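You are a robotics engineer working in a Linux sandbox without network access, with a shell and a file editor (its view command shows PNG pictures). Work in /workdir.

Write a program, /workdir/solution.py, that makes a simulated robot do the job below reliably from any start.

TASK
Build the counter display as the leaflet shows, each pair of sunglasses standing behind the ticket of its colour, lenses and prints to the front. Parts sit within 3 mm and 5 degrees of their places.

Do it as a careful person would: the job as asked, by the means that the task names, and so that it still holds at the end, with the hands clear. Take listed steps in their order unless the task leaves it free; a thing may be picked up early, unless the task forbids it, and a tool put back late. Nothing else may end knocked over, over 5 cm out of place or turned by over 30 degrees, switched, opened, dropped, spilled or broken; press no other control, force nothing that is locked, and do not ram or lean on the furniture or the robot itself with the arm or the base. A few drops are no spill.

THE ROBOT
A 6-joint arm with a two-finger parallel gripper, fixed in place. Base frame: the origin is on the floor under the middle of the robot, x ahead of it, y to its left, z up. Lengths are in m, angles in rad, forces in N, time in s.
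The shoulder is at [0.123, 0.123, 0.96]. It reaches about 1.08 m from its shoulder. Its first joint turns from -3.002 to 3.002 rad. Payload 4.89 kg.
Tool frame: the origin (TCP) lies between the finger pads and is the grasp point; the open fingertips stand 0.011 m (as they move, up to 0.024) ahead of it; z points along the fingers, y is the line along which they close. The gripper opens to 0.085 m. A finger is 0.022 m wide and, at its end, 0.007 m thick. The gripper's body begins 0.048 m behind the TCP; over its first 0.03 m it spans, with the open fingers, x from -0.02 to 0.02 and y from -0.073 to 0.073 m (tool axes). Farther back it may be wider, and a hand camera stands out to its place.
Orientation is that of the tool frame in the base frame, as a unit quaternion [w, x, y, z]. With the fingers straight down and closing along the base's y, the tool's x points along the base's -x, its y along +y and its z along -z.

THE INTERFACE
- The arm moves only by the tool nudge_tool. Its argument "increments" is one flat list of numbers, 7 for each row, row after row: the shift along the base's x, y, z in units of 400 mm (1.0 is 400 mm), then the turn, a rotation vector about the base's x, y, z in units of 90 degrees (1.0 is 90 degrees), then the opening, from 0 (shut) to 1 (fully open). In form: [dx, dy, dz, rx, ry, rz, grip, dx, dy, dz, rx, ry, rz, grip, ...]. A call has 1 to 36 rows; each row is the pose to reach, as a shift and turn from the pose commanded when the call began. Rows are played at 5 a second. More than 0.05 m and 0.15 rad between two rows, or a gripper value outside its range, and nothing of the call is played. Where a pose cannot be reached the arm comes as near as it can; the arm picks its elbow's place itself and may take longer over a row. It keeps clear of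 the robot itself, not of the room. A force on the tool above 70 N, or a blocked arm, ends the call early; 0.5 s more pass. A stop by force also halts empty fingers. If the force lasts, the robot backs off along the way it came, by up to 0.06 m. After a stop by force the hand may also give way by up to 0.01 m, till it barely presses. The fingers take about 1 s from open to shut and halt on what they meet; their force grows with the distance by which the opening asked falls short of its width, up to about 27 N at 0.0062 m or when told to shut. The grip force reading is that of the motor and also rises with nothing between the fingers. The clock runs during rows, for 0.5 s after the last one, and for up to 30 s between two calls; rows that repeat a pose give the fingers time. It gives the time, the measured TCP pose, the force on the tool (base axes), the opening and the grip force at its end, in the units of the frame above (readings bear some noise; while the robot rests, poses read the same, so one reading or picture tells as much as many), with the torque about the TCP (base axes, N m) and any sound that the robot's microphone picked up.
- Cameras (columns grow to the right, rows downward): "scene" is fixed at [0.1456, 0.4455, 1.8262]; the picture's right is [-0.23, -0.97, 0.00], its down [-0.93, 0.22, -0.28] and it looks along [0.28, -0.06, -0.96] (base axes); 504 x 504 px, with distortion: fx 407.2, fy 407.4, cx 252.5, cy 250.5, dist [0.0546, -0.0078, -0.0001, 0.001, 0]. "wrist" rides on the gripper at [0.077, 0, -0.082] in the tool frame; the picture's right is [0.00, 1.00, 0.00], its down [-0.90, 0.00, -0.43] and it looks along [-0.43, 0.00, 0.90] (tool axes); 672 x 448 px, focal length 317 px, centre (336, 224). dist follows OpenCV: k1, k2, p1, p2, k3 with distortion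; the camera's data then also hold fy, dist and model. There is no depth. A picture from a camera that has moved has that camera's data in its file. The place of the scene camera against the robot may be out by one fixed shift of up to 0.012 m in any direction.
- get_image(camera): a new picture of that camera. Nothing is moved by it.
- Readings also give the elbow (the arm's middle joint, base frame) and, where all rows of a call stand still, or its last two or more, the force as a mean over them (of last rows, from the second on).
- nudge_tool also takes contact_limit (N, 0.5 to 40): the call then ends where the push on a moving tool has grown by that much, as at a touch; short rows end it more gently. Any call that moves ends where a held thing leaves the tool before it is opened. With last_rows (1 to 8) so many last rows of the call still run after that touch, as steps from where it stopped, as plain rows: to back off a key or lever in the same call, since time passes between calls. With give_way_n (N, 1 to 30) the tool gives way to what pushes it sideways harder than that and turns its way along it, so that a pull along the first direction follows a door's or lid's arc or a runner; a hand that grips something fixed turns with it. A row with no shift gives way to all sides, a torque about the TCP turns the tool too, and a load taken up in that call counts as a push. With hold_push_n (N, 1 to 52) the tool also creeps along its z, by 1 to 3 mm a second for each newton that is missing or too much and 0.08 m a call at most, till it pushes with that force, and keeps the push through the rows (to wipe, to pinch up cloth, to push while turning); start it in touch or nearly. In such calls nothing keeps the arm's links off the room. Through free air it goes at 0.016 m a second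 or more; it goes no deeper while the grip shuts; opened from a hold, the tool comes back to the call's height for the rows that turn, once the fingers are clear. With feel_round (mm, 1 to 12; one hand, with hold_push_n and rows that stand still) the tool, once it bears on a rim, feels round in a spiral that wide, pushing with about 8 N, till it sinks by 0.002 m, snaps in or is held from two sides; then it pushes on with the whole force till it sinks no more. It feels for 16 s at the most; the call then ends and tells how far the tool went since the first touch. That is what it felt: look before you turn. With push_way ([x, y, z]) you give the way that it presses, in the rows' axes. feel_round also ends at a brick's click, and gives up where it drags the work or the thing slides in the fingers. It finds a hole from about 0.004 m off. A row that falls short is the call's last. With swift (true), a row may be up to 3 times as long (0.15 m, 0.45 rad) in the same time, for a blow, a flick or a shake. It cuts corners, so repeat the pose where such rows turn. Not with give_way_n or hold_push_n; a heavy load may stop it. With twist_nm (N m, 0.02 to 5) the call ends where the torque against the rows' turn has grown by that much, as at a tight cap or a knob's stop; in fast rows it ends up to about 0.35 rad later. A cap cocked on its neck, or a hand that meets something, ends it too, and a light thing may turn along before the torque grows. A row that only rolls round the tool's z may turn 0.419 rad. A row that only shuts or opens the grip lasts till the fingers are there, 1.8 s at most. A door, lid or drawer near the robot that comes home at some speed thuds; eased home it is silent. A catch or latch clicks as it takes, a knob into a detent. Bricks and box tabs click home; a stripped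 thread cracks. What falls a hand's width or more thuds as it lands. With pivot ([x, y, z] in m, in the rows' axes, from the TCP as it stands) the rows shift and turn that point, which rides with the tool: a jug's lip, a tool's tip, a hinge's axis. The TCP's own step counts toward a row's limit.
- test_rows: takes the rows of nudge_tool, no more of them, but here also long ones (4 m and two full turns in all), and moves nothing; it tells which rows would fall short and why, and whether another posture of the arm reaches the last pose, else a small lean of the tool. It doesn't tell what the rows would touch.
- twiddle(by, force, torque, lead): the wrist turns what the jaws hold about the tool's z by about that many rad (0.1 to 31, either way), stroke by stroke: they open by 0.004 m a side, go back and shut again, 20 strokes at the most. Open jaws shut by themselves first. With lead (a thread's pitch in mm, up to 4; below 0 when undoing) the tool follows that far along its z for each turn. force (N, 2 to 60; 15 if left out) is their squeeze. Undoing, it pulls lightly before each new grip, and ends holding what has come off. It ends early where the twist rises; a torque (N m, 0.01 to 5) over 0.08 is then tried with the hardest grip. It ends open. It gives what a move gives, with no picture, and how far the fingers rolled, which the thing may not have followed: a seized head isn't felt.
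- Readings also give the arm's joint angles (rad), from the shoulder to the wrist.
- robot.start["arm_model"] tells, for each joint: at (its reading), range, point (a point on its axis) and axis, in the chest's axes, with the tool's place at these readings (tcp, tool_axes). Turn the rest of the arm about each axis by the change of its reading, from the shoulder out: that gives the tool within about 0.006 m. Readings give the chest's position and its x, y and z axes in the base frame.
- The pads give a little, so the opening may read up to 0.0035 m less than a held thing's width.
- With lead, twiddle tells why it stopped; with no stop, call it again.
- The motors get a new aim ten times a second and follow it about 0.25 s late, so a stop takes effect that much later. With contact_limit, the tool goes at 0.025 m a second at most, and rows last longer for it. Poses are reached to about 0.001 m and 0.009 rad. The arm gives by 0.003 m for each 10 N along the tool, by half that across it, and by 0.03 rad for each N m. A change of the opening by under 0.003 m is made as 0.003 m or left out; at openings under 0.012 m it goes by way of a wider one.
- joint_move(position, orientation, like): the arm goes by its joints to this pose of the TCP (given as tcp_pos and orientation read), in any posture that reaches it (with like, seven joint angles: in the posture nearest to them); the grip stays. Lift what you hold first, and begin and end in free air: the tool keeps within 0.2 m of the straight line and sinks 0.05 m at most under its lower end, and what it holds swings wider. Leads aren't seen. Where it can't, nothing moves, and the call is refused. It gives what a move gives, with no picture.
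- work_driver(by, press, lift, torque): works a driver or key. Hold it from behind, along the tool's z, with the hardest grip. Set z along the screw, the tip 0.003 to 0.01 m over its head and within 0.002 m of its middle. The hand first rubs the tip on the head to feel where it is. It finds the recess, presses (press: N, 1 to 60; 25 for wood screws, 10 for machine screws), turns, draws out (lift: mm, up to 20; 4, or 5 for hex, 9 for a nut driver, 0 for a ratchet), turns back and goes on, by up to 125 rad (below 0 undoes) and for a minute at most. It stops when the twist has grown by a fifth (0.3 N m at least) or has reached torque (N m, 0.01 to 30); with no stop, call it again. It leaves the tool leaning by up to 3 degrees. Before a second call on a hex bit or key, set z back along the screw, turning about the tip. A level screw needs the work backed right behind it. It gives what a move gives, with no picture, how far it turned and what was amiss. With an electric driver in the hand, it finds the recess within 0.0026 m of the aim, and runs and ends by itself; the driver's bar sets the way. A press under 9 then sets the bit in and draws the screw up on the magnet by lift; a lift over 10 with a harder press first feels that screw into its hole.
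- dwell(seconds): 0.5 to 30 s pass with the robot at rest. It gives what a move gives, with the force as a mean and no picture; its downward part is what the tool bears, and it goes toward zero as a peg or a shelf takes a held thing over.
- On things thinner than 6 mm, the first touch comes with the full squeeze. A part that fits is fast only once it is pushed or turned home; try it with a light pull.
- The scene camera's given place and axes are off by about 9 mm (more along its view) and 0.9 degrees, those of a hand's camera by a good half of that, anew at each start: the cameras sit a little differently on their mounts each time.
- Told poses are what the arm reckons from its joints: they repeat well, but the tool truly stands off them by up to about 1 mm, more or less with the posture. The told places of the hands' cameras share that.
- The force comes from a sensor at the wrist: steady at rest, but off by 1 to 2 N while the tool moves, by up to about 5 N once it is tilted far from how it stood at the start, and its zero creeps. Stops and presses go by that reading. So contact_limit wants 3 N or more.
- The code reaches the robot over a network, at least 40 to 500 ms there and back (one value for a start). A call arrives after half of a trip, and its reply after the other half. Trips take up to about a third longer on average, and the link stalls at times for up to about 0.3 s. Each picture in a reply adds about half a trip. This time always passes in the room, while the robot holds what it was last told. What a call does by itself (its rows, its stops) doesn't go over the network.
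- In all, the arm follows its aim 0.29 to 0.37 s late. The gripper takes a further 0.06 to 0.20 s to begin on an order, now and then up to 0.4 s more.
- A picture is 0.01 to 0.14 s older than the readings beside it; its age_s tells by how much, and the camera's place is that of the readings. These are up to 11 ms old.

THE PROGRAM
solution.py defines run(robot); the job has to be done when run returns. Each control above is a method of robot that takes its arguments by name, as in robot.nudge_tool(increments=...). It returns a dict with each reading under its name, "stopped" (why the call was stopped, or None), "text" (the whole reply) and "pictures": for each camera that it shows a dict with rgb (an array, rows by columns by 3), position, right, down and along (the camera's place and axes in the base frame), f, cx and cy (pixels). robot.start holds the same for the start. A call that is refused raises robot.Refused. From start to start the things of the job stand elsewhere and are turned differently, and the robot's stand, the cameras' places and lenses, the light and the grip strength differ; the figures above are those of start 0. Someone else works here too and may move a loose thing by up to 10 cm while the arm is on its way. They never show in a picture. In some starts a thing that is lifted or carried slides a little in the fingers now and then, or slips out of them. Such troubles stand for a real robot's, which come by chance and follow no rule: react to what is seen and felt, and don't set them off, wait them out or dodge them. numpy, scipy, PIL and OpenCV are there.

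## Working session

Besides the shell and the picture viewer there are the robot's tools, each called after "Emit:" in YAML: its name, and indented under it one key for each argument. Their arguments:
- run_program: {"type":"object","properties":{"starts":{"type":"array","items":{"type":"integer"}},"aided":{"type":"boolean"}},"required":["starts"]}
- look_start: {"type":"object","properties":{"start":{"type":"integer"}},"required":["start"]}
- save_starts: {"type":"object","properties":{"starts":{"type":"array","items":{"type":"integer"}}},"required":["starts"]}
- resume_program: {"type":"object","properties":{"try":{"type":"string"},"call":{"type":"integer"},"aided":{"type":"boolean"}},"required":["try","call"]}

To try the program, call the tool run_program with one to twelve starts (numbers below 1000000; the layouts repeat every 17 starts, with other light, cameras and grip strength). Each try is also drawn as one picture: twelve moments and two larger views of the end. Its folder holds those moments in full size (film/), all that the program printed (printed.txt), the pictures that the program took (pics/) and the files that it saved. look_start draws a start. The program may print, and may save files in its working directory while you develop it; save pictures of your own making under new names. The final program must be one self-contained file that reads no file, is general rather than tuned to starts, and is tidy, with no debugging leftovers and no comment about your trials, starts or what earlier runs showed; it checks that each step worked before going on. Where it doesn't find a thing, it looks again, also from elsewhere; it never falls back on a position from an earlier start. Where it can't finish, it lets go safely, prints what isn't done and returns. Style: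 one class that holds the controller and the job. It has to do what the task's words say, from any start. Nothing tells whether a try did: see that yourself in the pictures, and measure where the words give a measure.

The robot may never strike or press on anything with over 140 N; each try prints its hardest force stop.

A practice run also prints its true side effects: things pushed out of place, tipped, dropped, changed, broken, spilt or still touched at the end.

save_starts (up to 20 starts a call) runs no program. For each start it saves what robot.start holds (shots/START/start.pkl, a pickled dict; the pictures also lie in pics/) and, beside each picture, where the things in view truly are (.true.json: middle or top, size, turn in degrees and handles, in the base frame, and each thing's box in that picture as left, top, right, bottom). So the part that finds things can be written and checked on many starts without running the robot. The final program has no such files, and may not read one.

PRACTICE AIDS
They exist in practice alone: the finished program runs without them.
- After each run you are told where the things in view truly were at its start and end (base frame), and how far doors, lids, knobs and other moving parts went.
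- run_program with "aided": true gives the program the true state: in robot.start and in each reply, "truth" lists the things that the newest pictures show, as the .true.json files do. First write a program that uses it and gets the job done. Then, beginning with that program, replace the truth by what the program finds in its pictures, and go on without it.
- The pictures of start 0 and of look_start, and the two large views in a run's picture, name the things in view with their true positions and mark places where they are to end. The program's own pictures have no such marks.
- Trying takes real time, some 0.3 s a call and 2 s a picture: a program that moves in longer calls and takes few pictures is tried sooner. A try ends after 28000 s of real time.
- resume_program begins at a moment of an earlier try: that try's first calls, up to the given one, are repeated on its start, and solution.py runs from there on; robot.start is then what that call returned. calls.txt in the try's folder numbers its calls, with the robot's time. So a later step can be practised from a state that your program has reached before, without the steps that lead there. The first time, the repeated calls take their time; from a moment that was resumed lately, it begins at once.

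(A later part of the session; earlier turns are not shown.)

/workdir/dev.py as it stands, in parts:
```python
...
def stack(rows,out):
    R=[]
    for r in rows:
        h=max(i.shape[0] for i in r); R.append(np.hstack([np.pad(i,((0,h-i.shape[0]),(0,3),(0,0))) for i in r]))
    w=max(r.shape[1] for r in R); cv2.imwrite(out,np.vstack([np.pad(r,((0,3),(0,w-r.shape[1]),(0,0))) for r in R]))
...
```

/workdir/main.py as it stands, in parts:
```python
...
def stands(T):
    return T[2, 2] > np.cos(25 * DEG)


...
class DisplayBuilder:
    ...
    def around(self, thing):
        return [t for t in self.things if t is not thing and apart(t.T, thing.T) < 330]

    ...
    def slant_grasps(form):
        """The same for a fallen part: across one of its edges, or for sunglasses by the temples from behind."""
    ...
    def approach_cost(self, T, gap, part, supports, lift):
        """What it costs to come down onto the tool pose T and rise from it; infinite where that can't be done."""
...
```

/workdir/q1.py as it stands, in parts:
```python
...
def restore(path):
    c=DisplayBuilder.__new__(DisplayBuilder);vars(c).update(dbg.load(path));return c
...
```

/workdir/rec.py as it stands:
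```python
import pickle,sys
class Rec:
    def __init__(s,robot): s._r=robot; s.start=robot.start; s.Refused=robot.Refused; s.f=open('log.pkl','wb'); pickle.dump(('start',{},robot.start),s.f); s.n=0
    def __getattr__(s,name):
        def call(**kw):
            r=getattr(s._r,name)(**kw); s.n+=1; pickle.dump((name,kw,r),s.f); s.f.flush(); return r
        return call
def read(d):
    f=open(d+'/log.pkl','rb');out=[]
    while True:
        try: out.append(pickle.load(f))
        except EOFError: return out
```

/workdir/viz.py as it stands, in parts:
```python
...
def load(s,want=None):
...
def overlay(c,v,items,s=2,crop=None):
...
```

```bash
cd /workdir; sed -n 451,900p part3.py
```

```text
        if part.form is TICKET:
            part.T = self.search(TICKET, part.T, [view, self.in_colour(view, part.colour)], (2.1, 0.6, 0, 0, 0, 0), (0.3, 0.3, 1, 1, 1, 1),
                                 others, self.pads(), [(2, 0, 0, 0, 0, 0)])[0]
        seen = self.fit(part.form, part.T, [view], (0.6, 0.5, 0.05, 0.003, 0.002, 0.003), others, self.pads())
        DBG("anchor", seen.good, seen.count, (inv(self.tool @ self.grip) @ seen.T)[:3, 3], np.degrees(seen.x[4]))
        if self.convincing(part.form, seen):
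            self.grip = inv(self.tool) @ seen.T
        part.anchor = self.grip

    def pick(self, part, grasp):
        """Takes a part and lifts it clear."""
        self.close_on(part, grasp)
        self.move(shifted(self.tool, (part.T[:3, 2] if part.on else np.eye(3)[2]) * grasp.lift), 6.0)
        slide = self.fit_held(self.picture())
        if slide > 3 or part.form is MIRROR:
            self.move(self.highest(self.tool, 20), 6.0)

    def pads(self):
        """The frame between the pads that hold a part, with its z plumb down."""
        T = self.tool @ pose(z=fingertip(self.held.width) - 9)
        return T @ turn("y", np.arctan2(-T[2, 0], -T[2, 2]))

    @staticmethod
    def headroom(part, T, opening):
        """How far the tool has to rise from T for its fingertips to pass the part's top."""
        return apply(part.T, part.form.P)[:, 2].max() - apply(T, [(x, 0, fingertip(opening)) for x in (-11, 11)])[:, 2].min()

    def fit_held(self, view, jolted=False):
        """Measures how the part sits in the fingers; tells how far it has gone.

        By its own weight it can only slide down and swing toward hanging straight; a jolt can move it any way.
        """
        part, form = self.held, self.held.form
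        before, anchor, pads = self.tool @ self.grip, self.tool @ part.anchor, self.pads()
        step = 1 / np.linalg.norm(apply(inv(pads) @ anchor, form.P)[:, ::2], axis=1).max()
        weight = apply(inv(pads) @ anchor, form.boxes[0].mean(0))
        hanging = np.clip(-np.arctan2(weight[0], max(weight[2], 8)), -0.7, 0.7)
        jolted = jolted and form is not TICKET
        free = jolted or abs(hanging) > 0.1
        plain = self.in_colour(view, part.colour)
        probes = [(0, 0, 3, 0, 0, 0), (0, 0, 0, 0, 3 * step, 0)]

        def settle(T, loose):
            sigma = (0.3, 0.5, 0.1, 0.003, 0.001, 0.003) if form is MIRROR else (0.3 + 0.4 * loose, 0.5, 0.7, 0.003, 0.003 + 0.012 * loose, 0.003)
            seen = self.fit(form, T, [view], sigma, (), pads, False)
            change = inv(pads) @ seen.T @ inv(anchor) @ pads
            seen.change = np.r_[change[:3, 3], rotvec(change)]
            seen.worth = (self.search(form, seen.T, [plain], (0,) * 6, (1,) * 6, (), pads, probes)[1]
                          - 0.02 * abs(seen.change[0]) - 0.17 * abs(seen.change[4]))
            return seen

        seen = settle(anchor, jolted)
        if form is not MIRROR:
            slides = np.arange(3 - 6 * jolted, np.clip(self.headroom(part, self.tool, part.width), 4, 24), 6)
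            swings = 0.15 * np.arange(round(min(hanging, 0) / 0.15) - jolted, round(max(hanging, 0) / 0.15) + jolted + 1)
            moved = max((settle(self.search(form, pads @ twist((0, 0, slide, 0, swing, 0)) @ inv(pads) @ anchor, [plain],
                                            (1 * free, 0, 3, 0, 0.075 * free, 0), (1, 1, 1, 1, 1.2 * step, 1), (), pads, probes)[0], free)
                         for slide in slides for swing in swings), key=lambda t: t.worth)
            slid = moved.worth > seen.worth + 0.08 and self.convincing(form, moved)
            DBG("held", form.name, "J" * jolted, *[(t.worth, t.good, t.change[:3], np.degrees(t.change[4])) for t in (seen, moved)[:1 + (moved.worth > seen.worth + 0.03)]], "SLID" * int(slid))
            if slid:
                seen, part.anchor = moved, inv(self.tool) @ moved.T
        DBG.fit(self, form, seen, [view], ())
        if self.convincing(form, seen):
            self.grip = inv(self.tool) @ seen.T
        part.T = self.tool @ self.grip
        return np.linalg.norm(apply(part.T, form.P) - apply(before, form.P), axis=1).max()

    def fit_placed(self, part, views):
        """Fits a part that sits on the display, near its known pose."""
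        form, others = part.form, self.around(part)
        flat = form in (CRADLE, HEADER, GLASSES)
        T = self.search(form, part.T, views, (1.5, 1.5, 0, 0, 0, 0.03 * flat), (0.5, 0.5, 1, 1, 1, 0.01), others, None,
                        [(2, 0, 0, 0, 0, 0), (0, 2, 0, 0, 0, 0)])[0]
        return self.weigh(part, self.fit(form, T, views, (0.7, 0.7, 0.3, 0.008, 0.002 if flat else 0.008, 0.015), others), views)

    def fit_base(self, views):
        """Corrects the base's pose by what the views show of it; tells whether it is there."""
        seen = self.fit(BASE, self.base.T, views, (1.5, 1.5, 0.5, 0, 0, 0.004), self.around(self.base))
        DBG("base", seen.good, seen.count, seen.x[:3], np.degrees(seen.x[5]))
        if self.convincing(BASE, seen) and seen.count >= 80:
            self.shift(self.base, seen.T)
        return self.convincing(BASE, seen)

    def measure_seat(self, seat, view):
        """The pose that a part takes in its seat, from what the picture shows of the base and of the parts beneath."""
        found = self.fit_base([view])
        goal = self.base.T @ seat.at
        offsets = []
        for below in (s for s in seat.on if s.form is not MIRROR):
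            part = below.part
            seen = self.fit_placed(part, [view])
            DBG("carrier", part.form.name, seen.good, seen.count, (inv(self.base.T @ below.at) @ seen.T)[:3, 3], np.degrees(rotvec(inv(self.base.T @ below.at) @ seen.T)))
            if self.convincing(part.form, seen):
                part.T, found = seen.T, True
            if part.form is CRADLE:
                share = 1 if seat.form is TICKET else 0.5
                measured = inv(goal) @ part.T @ inv(below.at) @ seat.at
                goal = goal @ pose(*share * measured[:3, 3], share * yaw_of(measured))
            else:
                top = (0, 0, part.form.size[2])
                offsets.append(apply(part.T, top) - apply(self.base.T @ below.at, top))
        if offsets:
            goal = shifted(goal, np.mean(offsets, axis=0) * (1, 1, 0))
        return goal if found else None

    def insert(self, seat, goal, offsets):
        """Lowers the held part into its seat, trying beside the aim where it lands on the rim; tells whether it went in.

        A push would tip a cradle: sunglasses are only set down, and a ticket is left at its slot's mouth to sink in.
        """
        form, depth, home = seat.form, seat.depth, goal @ inv(self.grip)
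        floor, limit, done = {GLASSES: (2, 3, 3.3), MIRROR: (-6, 3, 30)}.get(form, (-6, 8, 0.35 * depth + 0.5))
        for offset in [(0, 0)] if form is GLASSES else offsets:
            aim = shifted(home, goal[:3, :2] @ offset)
            if not self.align(raised(aim, depth + 3), contact_limit=4):
                return False
            if form is TICKET:
                self.play([raised(aim, depth - 0.7)] * 3, contact_limit=3)
                DBG("insert", offset, self.tool[2, 3] - home[2, 3], self.force, (inv(goal) @ self.tool @ self.grip)[:3, 3])
                return True
            heights = np.r_[np.arange(depth + 2, max(depth - 12, 8), -1.0), np.arange(depth - 12, 8, -4),
                            np.arange(floor, min(8, depth + 2), 1.0)[::-1], floor]
            self.play([raised(aim, h) for h in heights], contact_limit=limit)
            for _ in range(2):
                left = self.tool[2, 3] - home[2, 3]
                if form is GLASSES or not 2 < left < depth - 1:
                    break
                DBG("push on", left, (inv(goal) @ self.tool @ self.grip)[:2, 3])
                self.move(raised(self.tool, floor - left), 3.0 if form is MIRROR else 1.0, contact_limit=limit + 3)
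            DBG("insert", offset, self.tool[2, 3] - home[2, 3], self.force, (inv(goal) @ self.tool @ self.grip)[:3, 3])
            if self.tool[2, 3] - home[2, 3] < done:
                return True
            self.move(raised(self.tool, max(depth + 4 - self.tool[2, 3] + home[2, 3], 3)), 4.0)
            if self.fit_held(self.picture(), True) > 1.5:
                break
        return False

    def hover(self, goal, height, extra=0.0):
        """The tool's pose that holds the part so high over a goal, and up to so much higher as the arm reaches."""
        return self.within_reach(self.highest(raised(goal @ inv(self.grip), height), extra))

    def lower_onto(self, goal, depth=0.0):
        """Carries the held part over a resting pose and lowers it until it touches."""
        self.travel(self.hover(goal, depth + 8, 25))
        self.fit_held(self.picture())
        self.move(raised(goal @ inv(self.grip), -6), 2.0, contact_limit=4)
        DBG("rested", self.force, (inv(goal) @ self.tool @ self.grip)[:3, 3])

    def let_go(self, part, T):
        """Opens the fingers round a part that rests at T, and lifts them clear."""
        part.T, self.held = T, None
        if part.form is TICKET:
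            self.set_opening(part.width + 3.5)
        self.set_opening(max(part.width + 7, 13))
        if abs(self.tool[2, 1]) > 0.7:
            self.move(self.tool @ pose(z=-45), 4.0)
        self.move(self.within_reach(raised(self.tool, self.headroom(part, self.tool, self.opening) + 18)), 8.0)

    def regrip(self, grasp):
        """Stands the held plate on the base, and takes a new hold on it with the fingers loosely round it."""
        part, rest = self.held, self.base.T @ REST @ grasp.rest
        self.lower_onto(rest)
        self.held = None
        self.set_opening(part.width + 7)
        self.move(rest @ grasp.G, 4.0, contact_limit=8)
        self.set_opening(0)
        part.T = rest
        self.take_hold(part, grasp)
        self.move(raised(self.tool, 25), 6.0)
        self.fit_held(self.picture())

    def place(self, seat, grasp):
        """Carries the held part to its seat, puts it in and lets go."""
        part = self.held
        for offsets in AIMS:
            beside = self.base.T @ pose(0, -seat.aside) @ seat.at @ grasp.turn
            self.travel(self.hover(beside, seat.depth + 8, 20))
            self.fit_held(self.picture())
            jolted = not self.move(self.hover(beside, seat.depth + 8), 5.0, contact_limit=4)
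            view = self.picture()
            if self.fit_held(view, jolted) > 3 or jolted:
                self.move(self.hover(beside, seat.depth + 8), 5.0, contact_limit=4)
                view = self.picture()
            goal = self.measure_seat(seat, view)
            if goal is None:
                self.sight(self.base)
                continue
            goal = goal @ grasp.turn
            if self.move(self.hover(goal, seat.depth + 8), 5.0, contact_limit=4) and self.insert(seat, goal, offsets):
                break
            self.move(self.within_reach(raised(self.tool, 12)), 4.0)
            self.fit_held(self.picture(), True)
        else:
            part.failed.append(grasp.G)
            raise Setback(f"the {seat.form.name} did not go into its seat")
        part.on, part.slot, part.sunk, part.astray, seat.part = self.base, seat.at, seat.depth, False, part
        self.let_go(part, goal @ inv(grasp.turn))

    def in_place(self, seat, part):
        """Whether a part lies within the tolerance of its seat; sunglasses, which have play, are first held to a closer one."""
        ideal = self.base.T @ seat.at
        miss = middle(seat.form, part.T)[:3, 3] - middle(seat.form, ideal)[:3, 3]
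        limit = 2.4 if seat.form is GLASSES and len(part.failed) < 2 else 3.2
        return np.linalg.norm(miss[:2]) < limit and abs(miss[2]) < 3 and angle(ideal, part.T) < 5 * DEG

    def sits_right(self, seat, views):
        """Measures a part in its seat; tells whether it is in place, or at least not seen to be out of it."""
        part, ideal = seat.part, self.base.T @ seat.at
        seen = free = self.fit_placed(part, views)
        if seen.count < 100:
            return True
        if part.colour or seen.good < 0.55 and part.form is not MIRROR:
            free = max((self.fit_free(part, raised(seen.T, h), views) for h in (0, min(seat.depth, 10) / 2)), key=lambda fit: fit.worth)
        show = lambda s: (s.good, s.worth, (inv(middle(part.form, ideal)) @ middle(part.form, s.T))[:3, 3], np.degrees(rotvec(inv(ideal) @ s.T)))
        DBG("placed", part.form.name, seen.count, show(seen), show(free))
        if free.worth > seen.worth + 0.05:
            seen = free
        if self.convincing(part.form, seen):
            part.T = seen.T
        return self.convincing(part.form, seen) and self.in_place(seat, part)

    def check(self, seat):
        """Looks at a part in its seat from two sides; tells whether it is in place."""
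        part = seat.part
        views = [self.picture(), self.look(middle(part.form, part.T)[:3, 3], 170 + part.form.size[2] / 2, self.heading, 38 * DEG)]
        self.fit_base(views)
        for below in seat.on:
            if below.form is CRADLE and not self.sits_right(below, views):
                DBG("NOTE cradle off")
        return self.sits_right(seat, views)

    def put_away(self):
        """Sets the held part down where it came from."""
        part = self.held
        goal = part.on.T @ part.slot if part.on else part.origin
        self.lower_onto(goal, part.sunk if part.on else 0)
        self.let_go(part, goal)

    def spots_at_edge(self):
        """Poses in which sunglasses stand with their backs to the table's front edge, so that a level hand can hold them."""
        guess = pose(*apply(self.bench.T, (-250, self.bench.low[1] - 20, 0))[:2], self.table, yaw_of(self.bench.T))
        view = self.look(apply(guess, (0, 40, 0)), 330, self.heading)
        seen = self.fit(EDGE, self.search(EDGE, guess, [view], (0, 90, 0, 0, 0, 0.2), (3, 3, 1, 1, 1, 0.015))[0], [view], (0, 3, 0, 0, 0, 0.02))
        DBG("edge", seen.good, seen.count, (inv(guess) @ seen.T)[:3, 3], np.degrees(yaw_of(inv(guess) @ seen.T)))
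        if seen.good < 0.6:
            raise Setback("the table's front edge was not found")
        self.fixtures[0] = solids(seen.T, EDGE.boxes)
        spots = [seen.T @ pose(x, 24, 0, np.pi) for x in range(-150, 701, 50)]
        return [T for T in spots if self.radius(T @ pose(y=260)) > 280]

    def stand_up(self, part):
        """Gives a fallen part a quarter turn and stands it on the table: upright, or on its end where it needs two turns."""
        form, plans = part.form, []
        if form is GLASSES:
            spots, yaws = self.spots_at_edge(), [0]
        else:
            grid = itertools.product(*(np.arange(a + 40, b, 40) for a, b in zip(self.bench.low, self.bench.high)))
            spots, yaws = [pose(*apply(self.bench.T, (x, y, 0))[:2], self.table) for x, y in grid], np.arange(8) * np.pi / 4
        boxes = [np.concatenate(p) for p in zip(*(solids(t.T, t.form.boxes) for t in self.things if t is not part), *self.fixtures[1:])]
        reach = form.size[0] / 2
        room = gaps(*solids(np.array(spots), np.array([block(2 * reach, form.size[1] if form is GLASSES else 2 * reach, 0, 200)])), *boxes)[:, 0]
        spots = sorted((T for T, r in zip(spots, room) if r > 10), key=lambda T: apart(T, part.T) + 3 * max(self.radius(T) - 720, 0)
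                       + 8 * max(60 - room[[T is U for U in spots].index(True)], 0))[:6]
        holds = [(cost + toll + 4 * sum(np.allclose(G, other) for other in part.failed)
                  + self.approach_cost(part.T @ G, width + slack, part, [], 30), G, width, width + slack)
                 for cost, G, width in self.slant_grasps(form) if (part.T @ G)[2, 2] < -0.5 and abs((part.T @ G)[2, 1]) < 0.45
                 for slack, toll in ((18, 0), (9, 2))]
        for R in (np.eye(4), ON_SIDE, inv(ON_SIDE)):
            low, high = extent(form, R)
            usable = [hold for hold in holds if np.isfinite(hold[0]) and (form is GLASSES or (R @ hold[1])[2, 2] < -0.5)]
            for cost, G, width, opening in sorted(usable, key=lambda hold: hold[0])[:8]:
                for (rank, spot), yaw in itertools.product(enumerate(spots), yaws):
                    goal = spot @ pose(yaw=yaw) @ pose(*-(low + high)[:2] / 2, -low[2]) @ R
                    plans.append((cost + rank / 2 + angle(goal @ G, part.T @ G) + self.approach_cost(goal @ G, width + 7, part, [], 30),
                                  goal, Record(G=G, width=width, opening=opening, lift=30, cost=cost)))
            cost, goal, grasp = min(plans, key=lambda plan: plan[0], default=(np.inf, None, None))
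            if np.isfinite(cost):
                break
        else:
            raise Setback(f"no way was found to stand the {form.name} up")
        DBG("NOTE stand up", cost, goal[2, :3], (inv(self.bench.T) @ goal)[:2, 3], grasp.G[:3, 2:].T)
        part.origin, part.on = part.T, None
        self.pick(part, grasp)
        self.lower_onto(goal)
        self.let_go(part, goal)
        part.astray, part.sunk = True, 0

    def plan_draw(self, thing, wall, depth, opening, distance):
        """The tool's poses that hook the fingertips so deep behind a wall's top edge and draw it along its y, or None."""
        for tilt, flip in itertools.product((10, 20, 30, 40, 50), (1, -1)):
            hook = pose(0, -depth * np.tan(tilt * DEG) - 4, -depth, flip * 90 * DEG)
            T = wall @ hook @ turn("y", flip * tilt * DEG) @ DOWN @ pose(11 * flip, 0, -fingertip(opening))
            way = np.array([raised(T, 35), raised(T, 15)] + [shifted(T, wall[:3, 1] * d) for d in np.linspace(0, distance + 4, 8)])
            if self.reaches(way, 3).all() and self.clearance(way, opening, [t for t in self.things if t is not thing]).min() > 3:
                return Record(way=way, opening=opening, shift=wall[:3, 1] * distance)
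        return None

    def draw(self, thing, plan):
        """Draws a thing over the table."""
        DBG("draw", plan.shift, np.degrees(np.arccos(-plan.way[0, 2, 2])))
        self.travel(plan.way[0], plan.opening)
        seen = self.fit(thing.form, thing.T, [self.picture()], (2, 2, 0.3, 0, 0, 0.02), self.around(thing))
        if not self.convincing(thing.form, seen):
            raise Setback(f"the {thing.form.name} is no longer where it was")
        way = seen.T @ inv(thing.T) @ plan.way
        self.move(way[2], 3.0, contact_limit=5)
        self.move(way[-1], 4.0, contact_limit=25)
        DBG("drawn", self.force, (inv(way[-1]) @ self.tool)[:3, 3])
        self.shift(thing, shifted(seen.T, plan.shift))
        self.move(shifted(self.tool, -3 * plan.shift / np.linalg.norm(plan.shift)), 3.0)
        self.move(self.within_reach(raised(self.tool, 45)), 8.0)
        self.sight(thing)

    def bring_base_within_reach(self):
        """Draws the base nearer, by less than 5 cm, where the arm cannot lift a part over its seat."""
        origin = self.base.T
        for _ in range(3):
            spare = min(self.posture(np.array([raised(self.base.T @ seat.at @ G, seat.depth + 8) for cost, G, _ in
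                                               self.grasps(seat.form) if cost < 4])).spare.max() for seat in self.seats[:4])
            distance = min(14 - 1.1 * spare, 46 - apart(origin, self.base.T))
            DBG("spare", spare)
            if spare > 8 or distance < 3:
                return
            facing = self.base.T[:2, 1] @ (self.arm.root[:2] - self.base.T[:2, 3]) > 0
            plan = self.plan_draw(self.base, self.base.T @ pose(yaw=0 if facing else np.pi) @ pose(0, -95, 22), 12, 60.0, distance)
            if plan:
                self.draw(self.base, plan)

    def free_cradle(self, part, seat):
        """Draws a cradle by its recess to where it can be grasped."""
        start = part.T
        others = [np.concatenate(p) for p in zip(*(solids(t.T, t.form.boxes) for t in self.things if t is not part))]
        for distance, side in itertools.product(range(20, 201, 20), range(4)):
            wall = start @ pose(0, 6, 22, side * 90 * DEG) @ pose(0, 78 if side % 2 else 16.5)
            swept = np.array([shifted(start, wall[:3, 1] * d) for d in range(0, distance + 11, 10)])
            room = gaps(*solids(swept, CRADLE.boxes), *others)
            end = (inv(self.bench.T) @ swept[-1])[:2, 3]
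            if room.min() < min(room[0, 0] - 1, 5) or (end < self.bench.low + 25).any() or (end > self.bench.high).any():
                continue
            plan = self.plan_draw(part, wall, 4.5, 6.0 if side % 2 else 60.0, distance + 8)
            part.T = swept[-2]
            grasp = plan and self.plan_grasp(part, seat)
            part.T = start
            if grasp:
                return self.draw(part, plan)
        raise Setback("the cradle cannot be drawn to where it can be grasped")

    def choose_part(self, seat):
        """The part for a seat, such that the parts left over suit the seats left over."""
        parts = [t for t in self.things if t.form is seat.form and t.colour == seat.colour and all(s.part is not t for s in self.seats)]
        seats = [seat] + [s for s in self.seats if s.form is seat.form and s.colour == seat.colour and not s.part and s is not seat]
        if not parts:
            raise Setback(f"the {seat.form.name} is lost")
        if len(parts) == 1 or seat.form is not CRADLE or any(t.astray or t.on for t in parts):
            return min(parts, key=lambda t: (not t.astray and t.on is not self.base, self.radius(t.T)))
        costs = [[getattr(self.plan_grasp(part, s), "cost", 100 + 50 * (s is seat)) for part in parts] for s in seats]
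        DBG("NOTE costs", np.array(costs))
        return parts[linear_sum_assignment(costs)[1][0]]

    def fill(self, seat):
        """Brings a part of the right kind to a seat."""
        part = self.choose_part(seat)
        DBG("=====", seat.form.name, seat.colour, seat.at[:3, 3])
        DBG.state(self)
        if part.astray or part.on is self.base:
            self.recover(part, seat)
        else:
            self.sight(part)
        if part.on is self.base and self.in_place(seat, part):
            seat.part = part
            return
        if part.form.lettering and part.on is not self.base:
            self.read_front(part)
        if not stands(part.T):
            return self.stand_up(part)
        if part.on and part.on.form is TICKET_RACK:
            part.T = part.on.T @ part.slot
        grasp = self.plan_grasp(part, seat)
        if grasp is None and part.form is CRADLE:
            self.free_cradle(part, seat)
            grasp = self.plan_grasp(part, seat)
        part.origin = part.T
        if grasp is None and part.form is MIRROR:
            first = self.plan_grasp(part, Record(at=REST, on=[], depth=0))
            if first:
                self.pick(part, first)
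                part.T = self.base.T @ REST @ first.turn
                grasp = self.plan_grasp(part, seat, first.G[:3, 1])
                grasp.rest = first.turn
                self.regrip(grasp)
        elif grasp:
            self.pick(part, grasp)
        if grasp is None:
            raise Setback(f"no grasp was found for the {part.form.name}")
        self.place(seat, grasp)
        if not self.check(seat):
            DBG("NOTE askew")
            seat.part = None
            part.failed.append(grasp.G)
            raise Setback(f"the {part.form.name} does not sit right")

    def inspect(self):
        """Looks the display over from three sides; gives the seats whose parts are not in place."""
        views = [self.look(apply(self.base.T, (0, -35, 80)), 300, self.heading + swing * DEG, pitch * DEG)
                 for swing, pitch in ((-40, 45), (0, 5), (40, 45))]
        self.fit_base(views)
        return [seat for seat in self.seats if seat.part and not self.sits_right(seat, views)]

    def fill_seats(self):
        """Fills each empty seat whose carriers are in place, trying anew after a setback."""
        for seat in self.seats:
            for _ in range(8):
                if seat.part or not all(below.part for below in seat.on):
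                    break
                try:
                    self.fill(seat)
                except Setback as setback:
                    DBG("SETBACK", setback)
                    seat.trouble = str(setback)
                    if self.held:
                        self.put_away()

    def build(self):
        try:
            if not self.seats:
                self.take_stock()
                DBG.state(self)
            if not self.seats[0].part:
                self.bring_base_within_reach()
            self.fill_seats()
            DBG.state(self)
            for seat in self.inspect():
                DBG("NOTE final", seat.form.name, seat.colour, seat.at[:2, 3])
                if seat.colour:
                    seat.part = None
            self.fill_seats()
            for seat in self.seats:
                if not seat.part:
                    print("Not done:", seat.form.name, seat.colour or "", getattr(seat, "trouble", ""))
        except Setback as setback:
            print("Not done:", setback)


def run(robot):
    DisplayBuilder(robot).build()
```

```bash
cd /workdir; cat q1.py; cat dbg.py; cat wrapper.py; cat stage.py; cat t19.py | head -60; ls runs/024_start64 | head -30
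```

```text
from viz import *
import dbg
def restore(path):
    c=DisplayBuilder.__new__(DisplayBuilder);vars(c).update(dbg.load(path));return c
if __name__=='__main__':
    c=restore('runs/010_start36/state95.pkl');part=[t for t in c.things if t.form is MIRROR][0];seat=c.seats[2]
    print(c.radius(part.T),part.T)
    for cost,G,w in c.grasps(MIRROR)[:40]:
        goal=c.base.T@seat.at
        print('%.1f'%cost,G[:3,3],'%.0f'%np.degrees(np.arccos(-G[2,2])),[ (round(float(c.posture(T).spare)),round(float(c.posture(T).roll),1)) for T in (part.T@G,raised(part.T@G,48),raised(goal@G,158),raised(goal@pose(yaw=np.pi)@G,158))],
          c.approach_cost(part.T@G,w+14,part,[part.on],48),[c.approach_cost(goal@pose(yaw=y)@G,w+7,part,[c.base],158) for y in (0,np.pi)])
import numpy as np,pickle,time,io
def forms():
    import main
    return {f.name:f for f in vars(main).values() if isinstance(f,main.Record) and hasattr(f,'P')}
def dump(obj,path):
    F={id(f):n for n,f in forms().items()}
    p=pickle.Pickler(open(path,'wb'));p.persistent_id=lambda o:F.get(id(o));p.dump(obj)
def load(path):
    F=forms();u=pickle.Unpickler(open(path,'rb'));u.persistent_load=lambda n:F[n];return u.load()
class D:
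    f=None;robot=None;fits=None;echo=False
    def start(s,robot): s.f=open('dbg.txt','w');s.robot=robot;s.fits=open('fits.pkl','wb');s.t=time.time()
    def fmt(s,x):
        if isinstance(x,np.ndarray): return '['+' '.join(s.fmt(v) for v in x)+']'
        if isinstance(x,(list,tuple)): return '('+' '.join(s.fmt(v) for v in x)+')'
        if isinstance(x,(float,np.floating)): return ('%.2f'%x if abs(x)<10 else '%.1f'%x)
        return str(x)
    def __call__(s,*a):
        t='#%d '%(s.robot.n if s.robot else 0)+' '.join(s.fmt(x) for x in a)
        if s.f: s.f.write(t+'\n');s.f.flush()
        if s.echo: print(t)
    def move(s,c,goal,options):
        r=c.reading
        snd=[l[:90] for l in r['text'].split('\n') if 'reach' in l or 'sound' in l or 'heard' in l]
        if r['stopped'] or snd: s('  move',str(r['stopped'])[:60],c.tool[:3,3]-goal[:3,3],'gap',c.gap,'F',c.force,snd)
    def view(s,c,v): v.n=s.robot.n if s.robot else 0
    def state(s,c):
        if s.f:
            dump({k:v for k,v in vars(c).items() if k not in('robot','reading')},'state%d.pkl'%s.robot.n);pickle.dump(dict(cast=c.cast),open('state.pkl','wb'))
    def fit(s,c,form,res,views,others):
        if s.fits: pickle.dump(dict(n=s.robot.n,form=form.name,T=res.T,good=res.good,count=res.count,eye=c.eye,views=[v.n for v in views],others=[(o.form.name,o.T) for o in others]),s.fits);s.fits.flush()
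DBG=D()
import sys,os; sys.path.insert(0,'/workdir')
import main,dbg,stage
from main import *
from rec import Rec
def run(robot):
    robot=Rec(robot); dbg.DBG.start(robot)
    job=eval(open('/workdir/resume.txt').read()) if os.path.exists('/workdir/resume.txt') else {}
    if 'state' in job:
        c=main.DisplayBuilder.__new__(main.DisplayBuilder)
        vars(c).update(dbg.load('/workdir/runs/'+job['state']+'.pkl'));c.robot=robot
        for t in c.things: vars(t).setdefault('origin',t.T)
        if len(c.fixtures)==2:
            (A,a),leaf=c.fixtures;c.fixtures=[(A[:1],a[:1]),(A[1:],a[1:]),leaf]
        c.take_reading(robot.dwell(seconds=0.5))
    else: c=main.DisplayBuilder(robot)
    if 'drop' in job: stage.install(c,robot,job['drop'],job.get('seed',0)+int(abs(c.arm.root[2]*1000+c.tool[0,3]*100))%1000)
    if 'seats' in job:
        if not c.seats: c.take_stock();DBG.state(c)
        for i in job['seats']:
            seat=c.seats[i]
            for _ in range(8):
                if seat.part: break
                try: c.fill(seat)
                except Setback as s:
                    DBG('SETBACK',s)
                    if c.held: c.put_away()
        DBG.state(c)
    else: c.build()
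# practice only: lets chosen parts fall on their way, to test the recovery
import numpy as np,main,dbg
TRAVEL=main.DisplayBuilder.travel
def install(c,robot,want,seed=0):
    rng=np.random.default_rng(seed);raw=robot.nudge_tool;st=dict(armed=False,done=set())
    def nudge(increments,**k):
        if not st['armed']: return raw(increments=increments,**k)
        st['armed']=False
        rows=np.reshape(increments,(-1,7)).copy();n=int(rng.integers(2,max(3,min(len(rows)-1,12))))
        rows=rows[:n+3];rows[n:,6]=(c.held.width+10)/85
        raw(increments=rows.ravel().tolist())
        r=dict(raw(increments=[0.0]*21));r['stopped']='stopped in row %d: the held thing left the tool (staged)'%n
        return r
    def trav(self,goal,opening=None):
        p=c.held
        if p and id(p) not in st['done']:
            st['done'].add(id(p));st['armed']=want(p,rng)
        return TRAVEL(self,goal,opening)
    robot.nudge_tool=nudge;main.DisplayBuilder.travel=trav
from q1 import *
import time,re
d='runs/'+sys.argv[1];ims=[]
for n in map(int,sys.argv[2:]):
    c=restore(d+'/state%d.pkl'%n);part=[t for t in c.things if t.astray][0]
    ns=[n+3,n+5,n+7];_,V,F,L=load(d,set(ns));views=[V[k] for k in ns]
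    spot=middle(part.form,part.T);back=middle(part.form,part.origin)[:3,3]-spot[:3,3]
    part.T=pose(*(spot[:3,3]+back*min(.5,70/np.linalg.norm(back[:2])))[:2],740);t0=time.time()
    seat=[s for s in c.seats if s.form is part.form and s.colour==part.colour][0]
    fits=c.slot_places(part,seat,views)+c.resting_places(part,views);t1=time.time()
    fits=sorted([s for s in fits if c.convincing(part.form,s)],key=lambda s:-s.worth)
    f=lambda s:'%.2f/%.2f n%d z%.0f up%s%s'%(s.good,s.worth,s.count,middle(part.form,s.T)[2,3]-740,s.T[2,:3].round(1),'S' if s.place[0] else '')
    print(n,part.form.name,len(fits),'%.0fs'%(t1-t0),' | '.join(map(f,fits[:3])))
    if fits:
        its=[(part.form,s.T,c.around(part)) for s in fits[:1]];v=c.best_views(views,part.form,fits[0].T)[-1]
        im=overlay(c,v,its,2,20);ims.append(cv2.resize(im,None,fx=min(260/im.shape[1],260/im.shape[0]),fy=min(260/im.shape[1],260/im.shape[0]),interpolation=cv2.INTER_AREA))
stack([ims[i:i+6] for i in range(0,len(ims),6)],'v/a.png')
calls.txt
dbg.txt
film
film.png
fits.pkl
log.pkl
pics
printed.txt
solution.py
state.pkl
state1.pkl
state14.pkl
state69.pkl
state92.pkl
```

```bash
cd /workdir; cat viz.py; cat sm.py; cat lg.sh
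```

```text
import sys,pickle,glob,numpy as np,cv2
import main,rec
from main import *
from dev import stack
np.set_printoptions(suppress=True,precision=2,linewidth=200)
FORMS={f.name:f for f in vars(main).values() if isinstance(f,Record) and hasattr(f,'P')}
class R: pass
def rundir(s): return s if '/' in str(s) else sorted(glob.glob('runs/*_start%s'%s))[-1]
def load(s,want=None):
    d=rundir(s);L=rec.read(d);r=R();r.start=L[0][2];c=DisplayBuilder(r);V={}
    for n,(name,kw,res) in enumerate(L[1:],1):
        if name=='get_image':
            if want is None or n in want:
                cam=kw['camera'];V[n]=c.make_view(res['pictures'][cam],cam=='wrist');V[n].n=n
        elif 'tcp_pos' in res: c.take_reading(res)
    F=[];f=open(d+'/fits.pkl','rb')
    try:
        while True: F.append(pickle.load(f))
    except EOFError: pass
    c.eye=F[-1]['eye'];c.table=740.
    try: c.cast=pickle.load(open(d+'/state.pkl','rb'))['cast']
    except Exception: pass
    return c,V,F,L
def overlay(c,v,items,s=2,crop=None):
    im=cv2.resize(np.clip(v.rgb[...,::-1]*min(2,215/np.percentile(v.rgb,97)),0,255).astype(np.uint8),None,fx=s,fy=s,interpolation=cv2.INTER_CUBIC);U=[np.zeros((0,2))]
    for k,(m,T,others) in enumerate(items):
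        uv=c.visible(v,m,T,others).uv
        U.append(uv)
        for p in uv: cv2.circle(im,tuple(np.clip(np.round(((p+.5)*s-.5)*16),-99999,99999).astype(int)),12,[(0,0,255),(0,255,0),(255,0,255),(255,255,0)][k%4],-1,cv2.LINE_AA,4)
    U=np.vstack(U)
    if crop is not None and len(U):
        a=(np.maximum(U.min(0)-crop,0)*s).astype(int);b=((U.max(0)+crop)*s).astype(int);im=im[a[1]:b[1],a[0]:b[0]]
    im=np.ascontiguousarray(im[::-1,::-1]);cv2.putText(im,str(v.n),(3,14),0,.5,(0,255,255));return im
def items(F,n,only=None):
    return [(f.get('mouth') or FORMS[f['form']],f['T'],[Record(form=FORMS[a],T=T) for a,T in f['others']]) for f in F if f['n']==n and f['views'][-1]==n and (only is None or only in f['form'])]
if __name__=='__main__':
    # viz.py start scale percol n n n ...   (n:form crops to that form; n: draws nothing)
    s,per=float(sys.argv[2]),int(sys.argv[3]);specs=[a.split(':') for a in sys.argv[4:]]
    c,V,F,L=load(sys.argv[1],{int(a[0]) for a in specs})
    ims=[overlay(c,V[int(a[0])],items(F,int(a[0]),(a[1] or '-') if len(a)>1 else None),s,25 if len(a)>1 else None) for a in specs]
    stack([ims[i:i+per] for i in range(0,len(ims),per)],'v/a.png')
# sm.py run... : only the unusual
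import sys,re,glob,numpy as np,rec
from main import pose,apply,inv,DEG
def nums(s): return [float(x) for x in re.findall(r'-?\d+\.?\d*',s)]
SEAT={'ticket':[(x,y-25.5,z+27) for x in(-85,85) for y,z in((-56,42),(16,92))],'cradle':[(x,y-6,z+11) for x in(-85,85) for y,z in((-56,42),(16,92))],'sunglasses':[(x,y,z+39.7) for x in(-85,85) for y,z in((-56,42),(16,92))],
 'upright':[(-75,74,89),(75,74,89)],'acrylic mirror':[(0,74,91)],'tall post':[(-85,16,54),(85,16,54)],'short post':[(-85,-56,29),(85,-56,29)]}
def score(d):
    L=rec.read(d);seen={};B=None
    for a,k,r in L[-14:]:
        tr=r.get('truth') or [];tr=tr['things'] if isinstance(tr,dict) else tr
        for t in tr:
            if 'display base' in t['name']: B=pose(t['centre'][0]*1000,t['centre'][1]*1000,740,t['yaw']*DEG);by=t['yaw']
        for t in tr:
            kind=[k for k in SEAT if k in t['name']]
            if kind and B is not None:
                p=apply(inv(B),np.array(t['centre'])*1000);e=p-np.array(SEAT[kind[0]]);i=np.argmin(np.linalg.norm(e,axis=1))
                sym={'upright':180,'acrylic mirror':180,'tall post':90,'short post':90}.get(kind[0],360)
                seen[(t['name'],i if kind[0] not in('ticket','sunglasses') else 0)]=(e[i],(t['yaw']-by+sym/2)%sym-sym/2,t.get('tilt',0))
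    bad=['%s %s yaw%.0f tilt%s'%(k[0],np.round(e,0),y,t) for k,(e,y,t) in seen.items() if np.linalg.norm(e)>2.6 or abs(y)>3 or t>2]
    if seen: print('  truth n=%d bad=%d'%(len(seen),len(bad)),'; '.join(bad[:3]))
if __name__=='__main__':
  for d in [d for a in sys.argv[1:] for d in sorted(glob.glob('runs/'+a+'*'))]:
    print('==',d[5:],open(d+'/printed.txt').read().strip()[:160].replace('\n',' | '));cur='';ins=[];out=[];prev=None
    def flush():
        global ins,out
        global prev
        key=(cur.split()[1:],[re.sub(r'[-#\d.]+','',o)[:14] for o in out][-1:])
        if (len(ins)>1 or out) and not (key==prev and not ins): print(' ',cur,'ins',' '.join(ins[:9]),'|',' | '.join(out)[:300])
        prev=key
        ins=[];out=[]
    last=''
    for l in open(d+'/dbg.txt'):
        l=l.strip();w=l.split()
        if len(w)<2: continue
        if '=====' in l: flush();cur=w[0]+' '+' '.join(x for x in w[2:4] if x!='None' and x[0]!='[')
        elif w[1]=='insert': ins.append('%.0f'%nums(l.split(')')[1])[0])
        elif w[1]=='sank':
            if not 4.5<float(w[2])<8: out.append(l)
        elif 'SLID' in l: v=nums(l.split('(')[-1]);(abs(v[4])>3 or abs(v[5])>3 or abs(v[2])>1.2) and out.append('%s slid%s x%.1f z%.1f r%.0f g%.2f'%(w[0],'J' if ' J ' in l else '',v[2],v[4],v[5],v[1]))
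        elif w[1]=='placed': last=l
        elif 'NOTE askew' in l or 'NOTE cradle' in l: out.append(last)
        elif w[1] in('SETBACK','moved?','draw','NOTE') and 'costs' not in l: out.append(l[:110 if 'recover' in l else 70])
        elif w[1]=='travel' and nums(l.split(None,4)[4])[0]<-2: out.append(l)
    flush();score(d)
# lg.sh run_start [from]
grep -v -E "travel (None|0|30) |stock|rack |plan " runs/$1/dbg.txt | sed -e 's/stopped in row \([0-9]*\): the force on the tool changed by as much[ a]*/touch@\1 /' | awk -v a=${2:-0} -v b=${3:-9999} '{n=substr($1,2)+0; if(n>=a&&n<=b) print}' | cut -c1-170
```

```bash
cd /workdir; python3 viz.py runs/024_start64 2 3 10 12 14 && echo ok; python3 - <<'E'
import pickle
f=open('runs/024_start64/fits.pkl','rb');F=[]
try:
    while True: F.append(pickle.load(f))
except EOFError: pass
import numpy as np
np.set_printoptions(suppress=True,precision=2)
for x in F:
    if x['n']==14: print(x['form'],round(x['good'],2),x['count'],x['T'][:3,3],x['T'][2,:3])
E
```

```text
ok
post rack 0.85 862 [757.2  228.33 739.24] [ 0. -0.  1.]
tall post 0.15 809 [742.34 209.65 745.36] [-0.04 -0.07  1.  ]
tall post 0.21 811 [745.09 209.92 743.88] [-0.08 -0.13  0.99]
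tall post 0.23 812 [742.22 210.64 749.1 ] [-0.04 -0.11  0.99]
tall post 0.24 812 [742.26 210.59 749.  ] [-0.04 -0.11  0.99]
tall post 0.1 759 [743.88 207.35 755.61] [-0.16 -0.08  0.98]
tall post 0.18 874 [697.93 258.54 738.79] [0. 0. 1.]
tall post 0.07 517 [947.3  182.82 739.61] [-0. -0.  1.]
tall post 0.05 719 [759.73 339.34 739.54] [-0.  0.  1.]
tall post 0.12 910 [786.47 316.89 739.34] [-0.  0.  1.]
tall post 0.07 779 [689.57 149.06 759.34] [0. 0. 1.]
tall post 0.08 945 [785.74 304.68 759.52] [0. 0. 1.]
tall post 0.1 980 [779.84 313.86 761.51] [-0. -0.  1.]
tall post 0.11 986 [785.79 301.91 761.47] [-0.  0.  1.]
tall post 0.59 823 [667.33 201.17 747.98] [-1. -0.  0.]
tall post 0.47 814 [711.1  276.7  747.96] [-1.  0.  0.]
tall post 0.16 805 [674.27  92.82 768.31] [-1.  0.  0.]
tall post 0.21 747 [739.19 178.02 768.45] [-1. -0.  0.]
tall post 0.22 839 [723.74 157.98 768.28] [-1.  0. -0.]
tall post 0.14 883 [782.88 233.52 767.74] [-1. -0. -0.]
tall post 0.21 792 [725.55 161.48 769.5 ] [-1. -0.  0.]
tall post 0.17 953 [777.46 225.65 769.75] [-1. -0.  0.]
tall post 0.17 827 [679.38 100.57 768.92] [-1. -0. -0.]
tall post 0.21 731 [734.52 172.16 768.93] [-1.  0.  0.]
tall post 0.57 824 [667.42 201.12 748.16] [-1.   -0.02 -0.  ]
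tall post 0.17 939 [688.7  244.12 732.3 ] [-0.17 -0.01  0.99]
tall post 0.17 870 [718.86 153.3  771.25] [-0.99 -0.1   0.02]
```

```bash
cd /workdir; cat > t22.py <<'E'
from q1 import *
d='runs/024_start64';c=restore(d+'/state14.pkl');part=[t for t in c.things if t.form is TALL_POST and not stands(t.T)][0]
_,V,F,L=load(d,{10,12,14});views=[V[k] for k in (10,12,14)]
ims=[overlay(c,v,[(part.form,part.T,c.around(part))],4,20) for v in views]
stack([[i] for i in ims],'v/a.png');print([i.shape for i in ims])
form=part.form
holds = [(cost, c.approach_cost(part.T @ G, width + 18, part, [], 30),(part.T@G)[2,:3]) for cost, G, width in c.slant_grasps(form)]
print(len(holds))
E
python3 t22.py
```

```text
[(438, 485, 3), (539, 585, 3), (480, 561, 3)]
384
```

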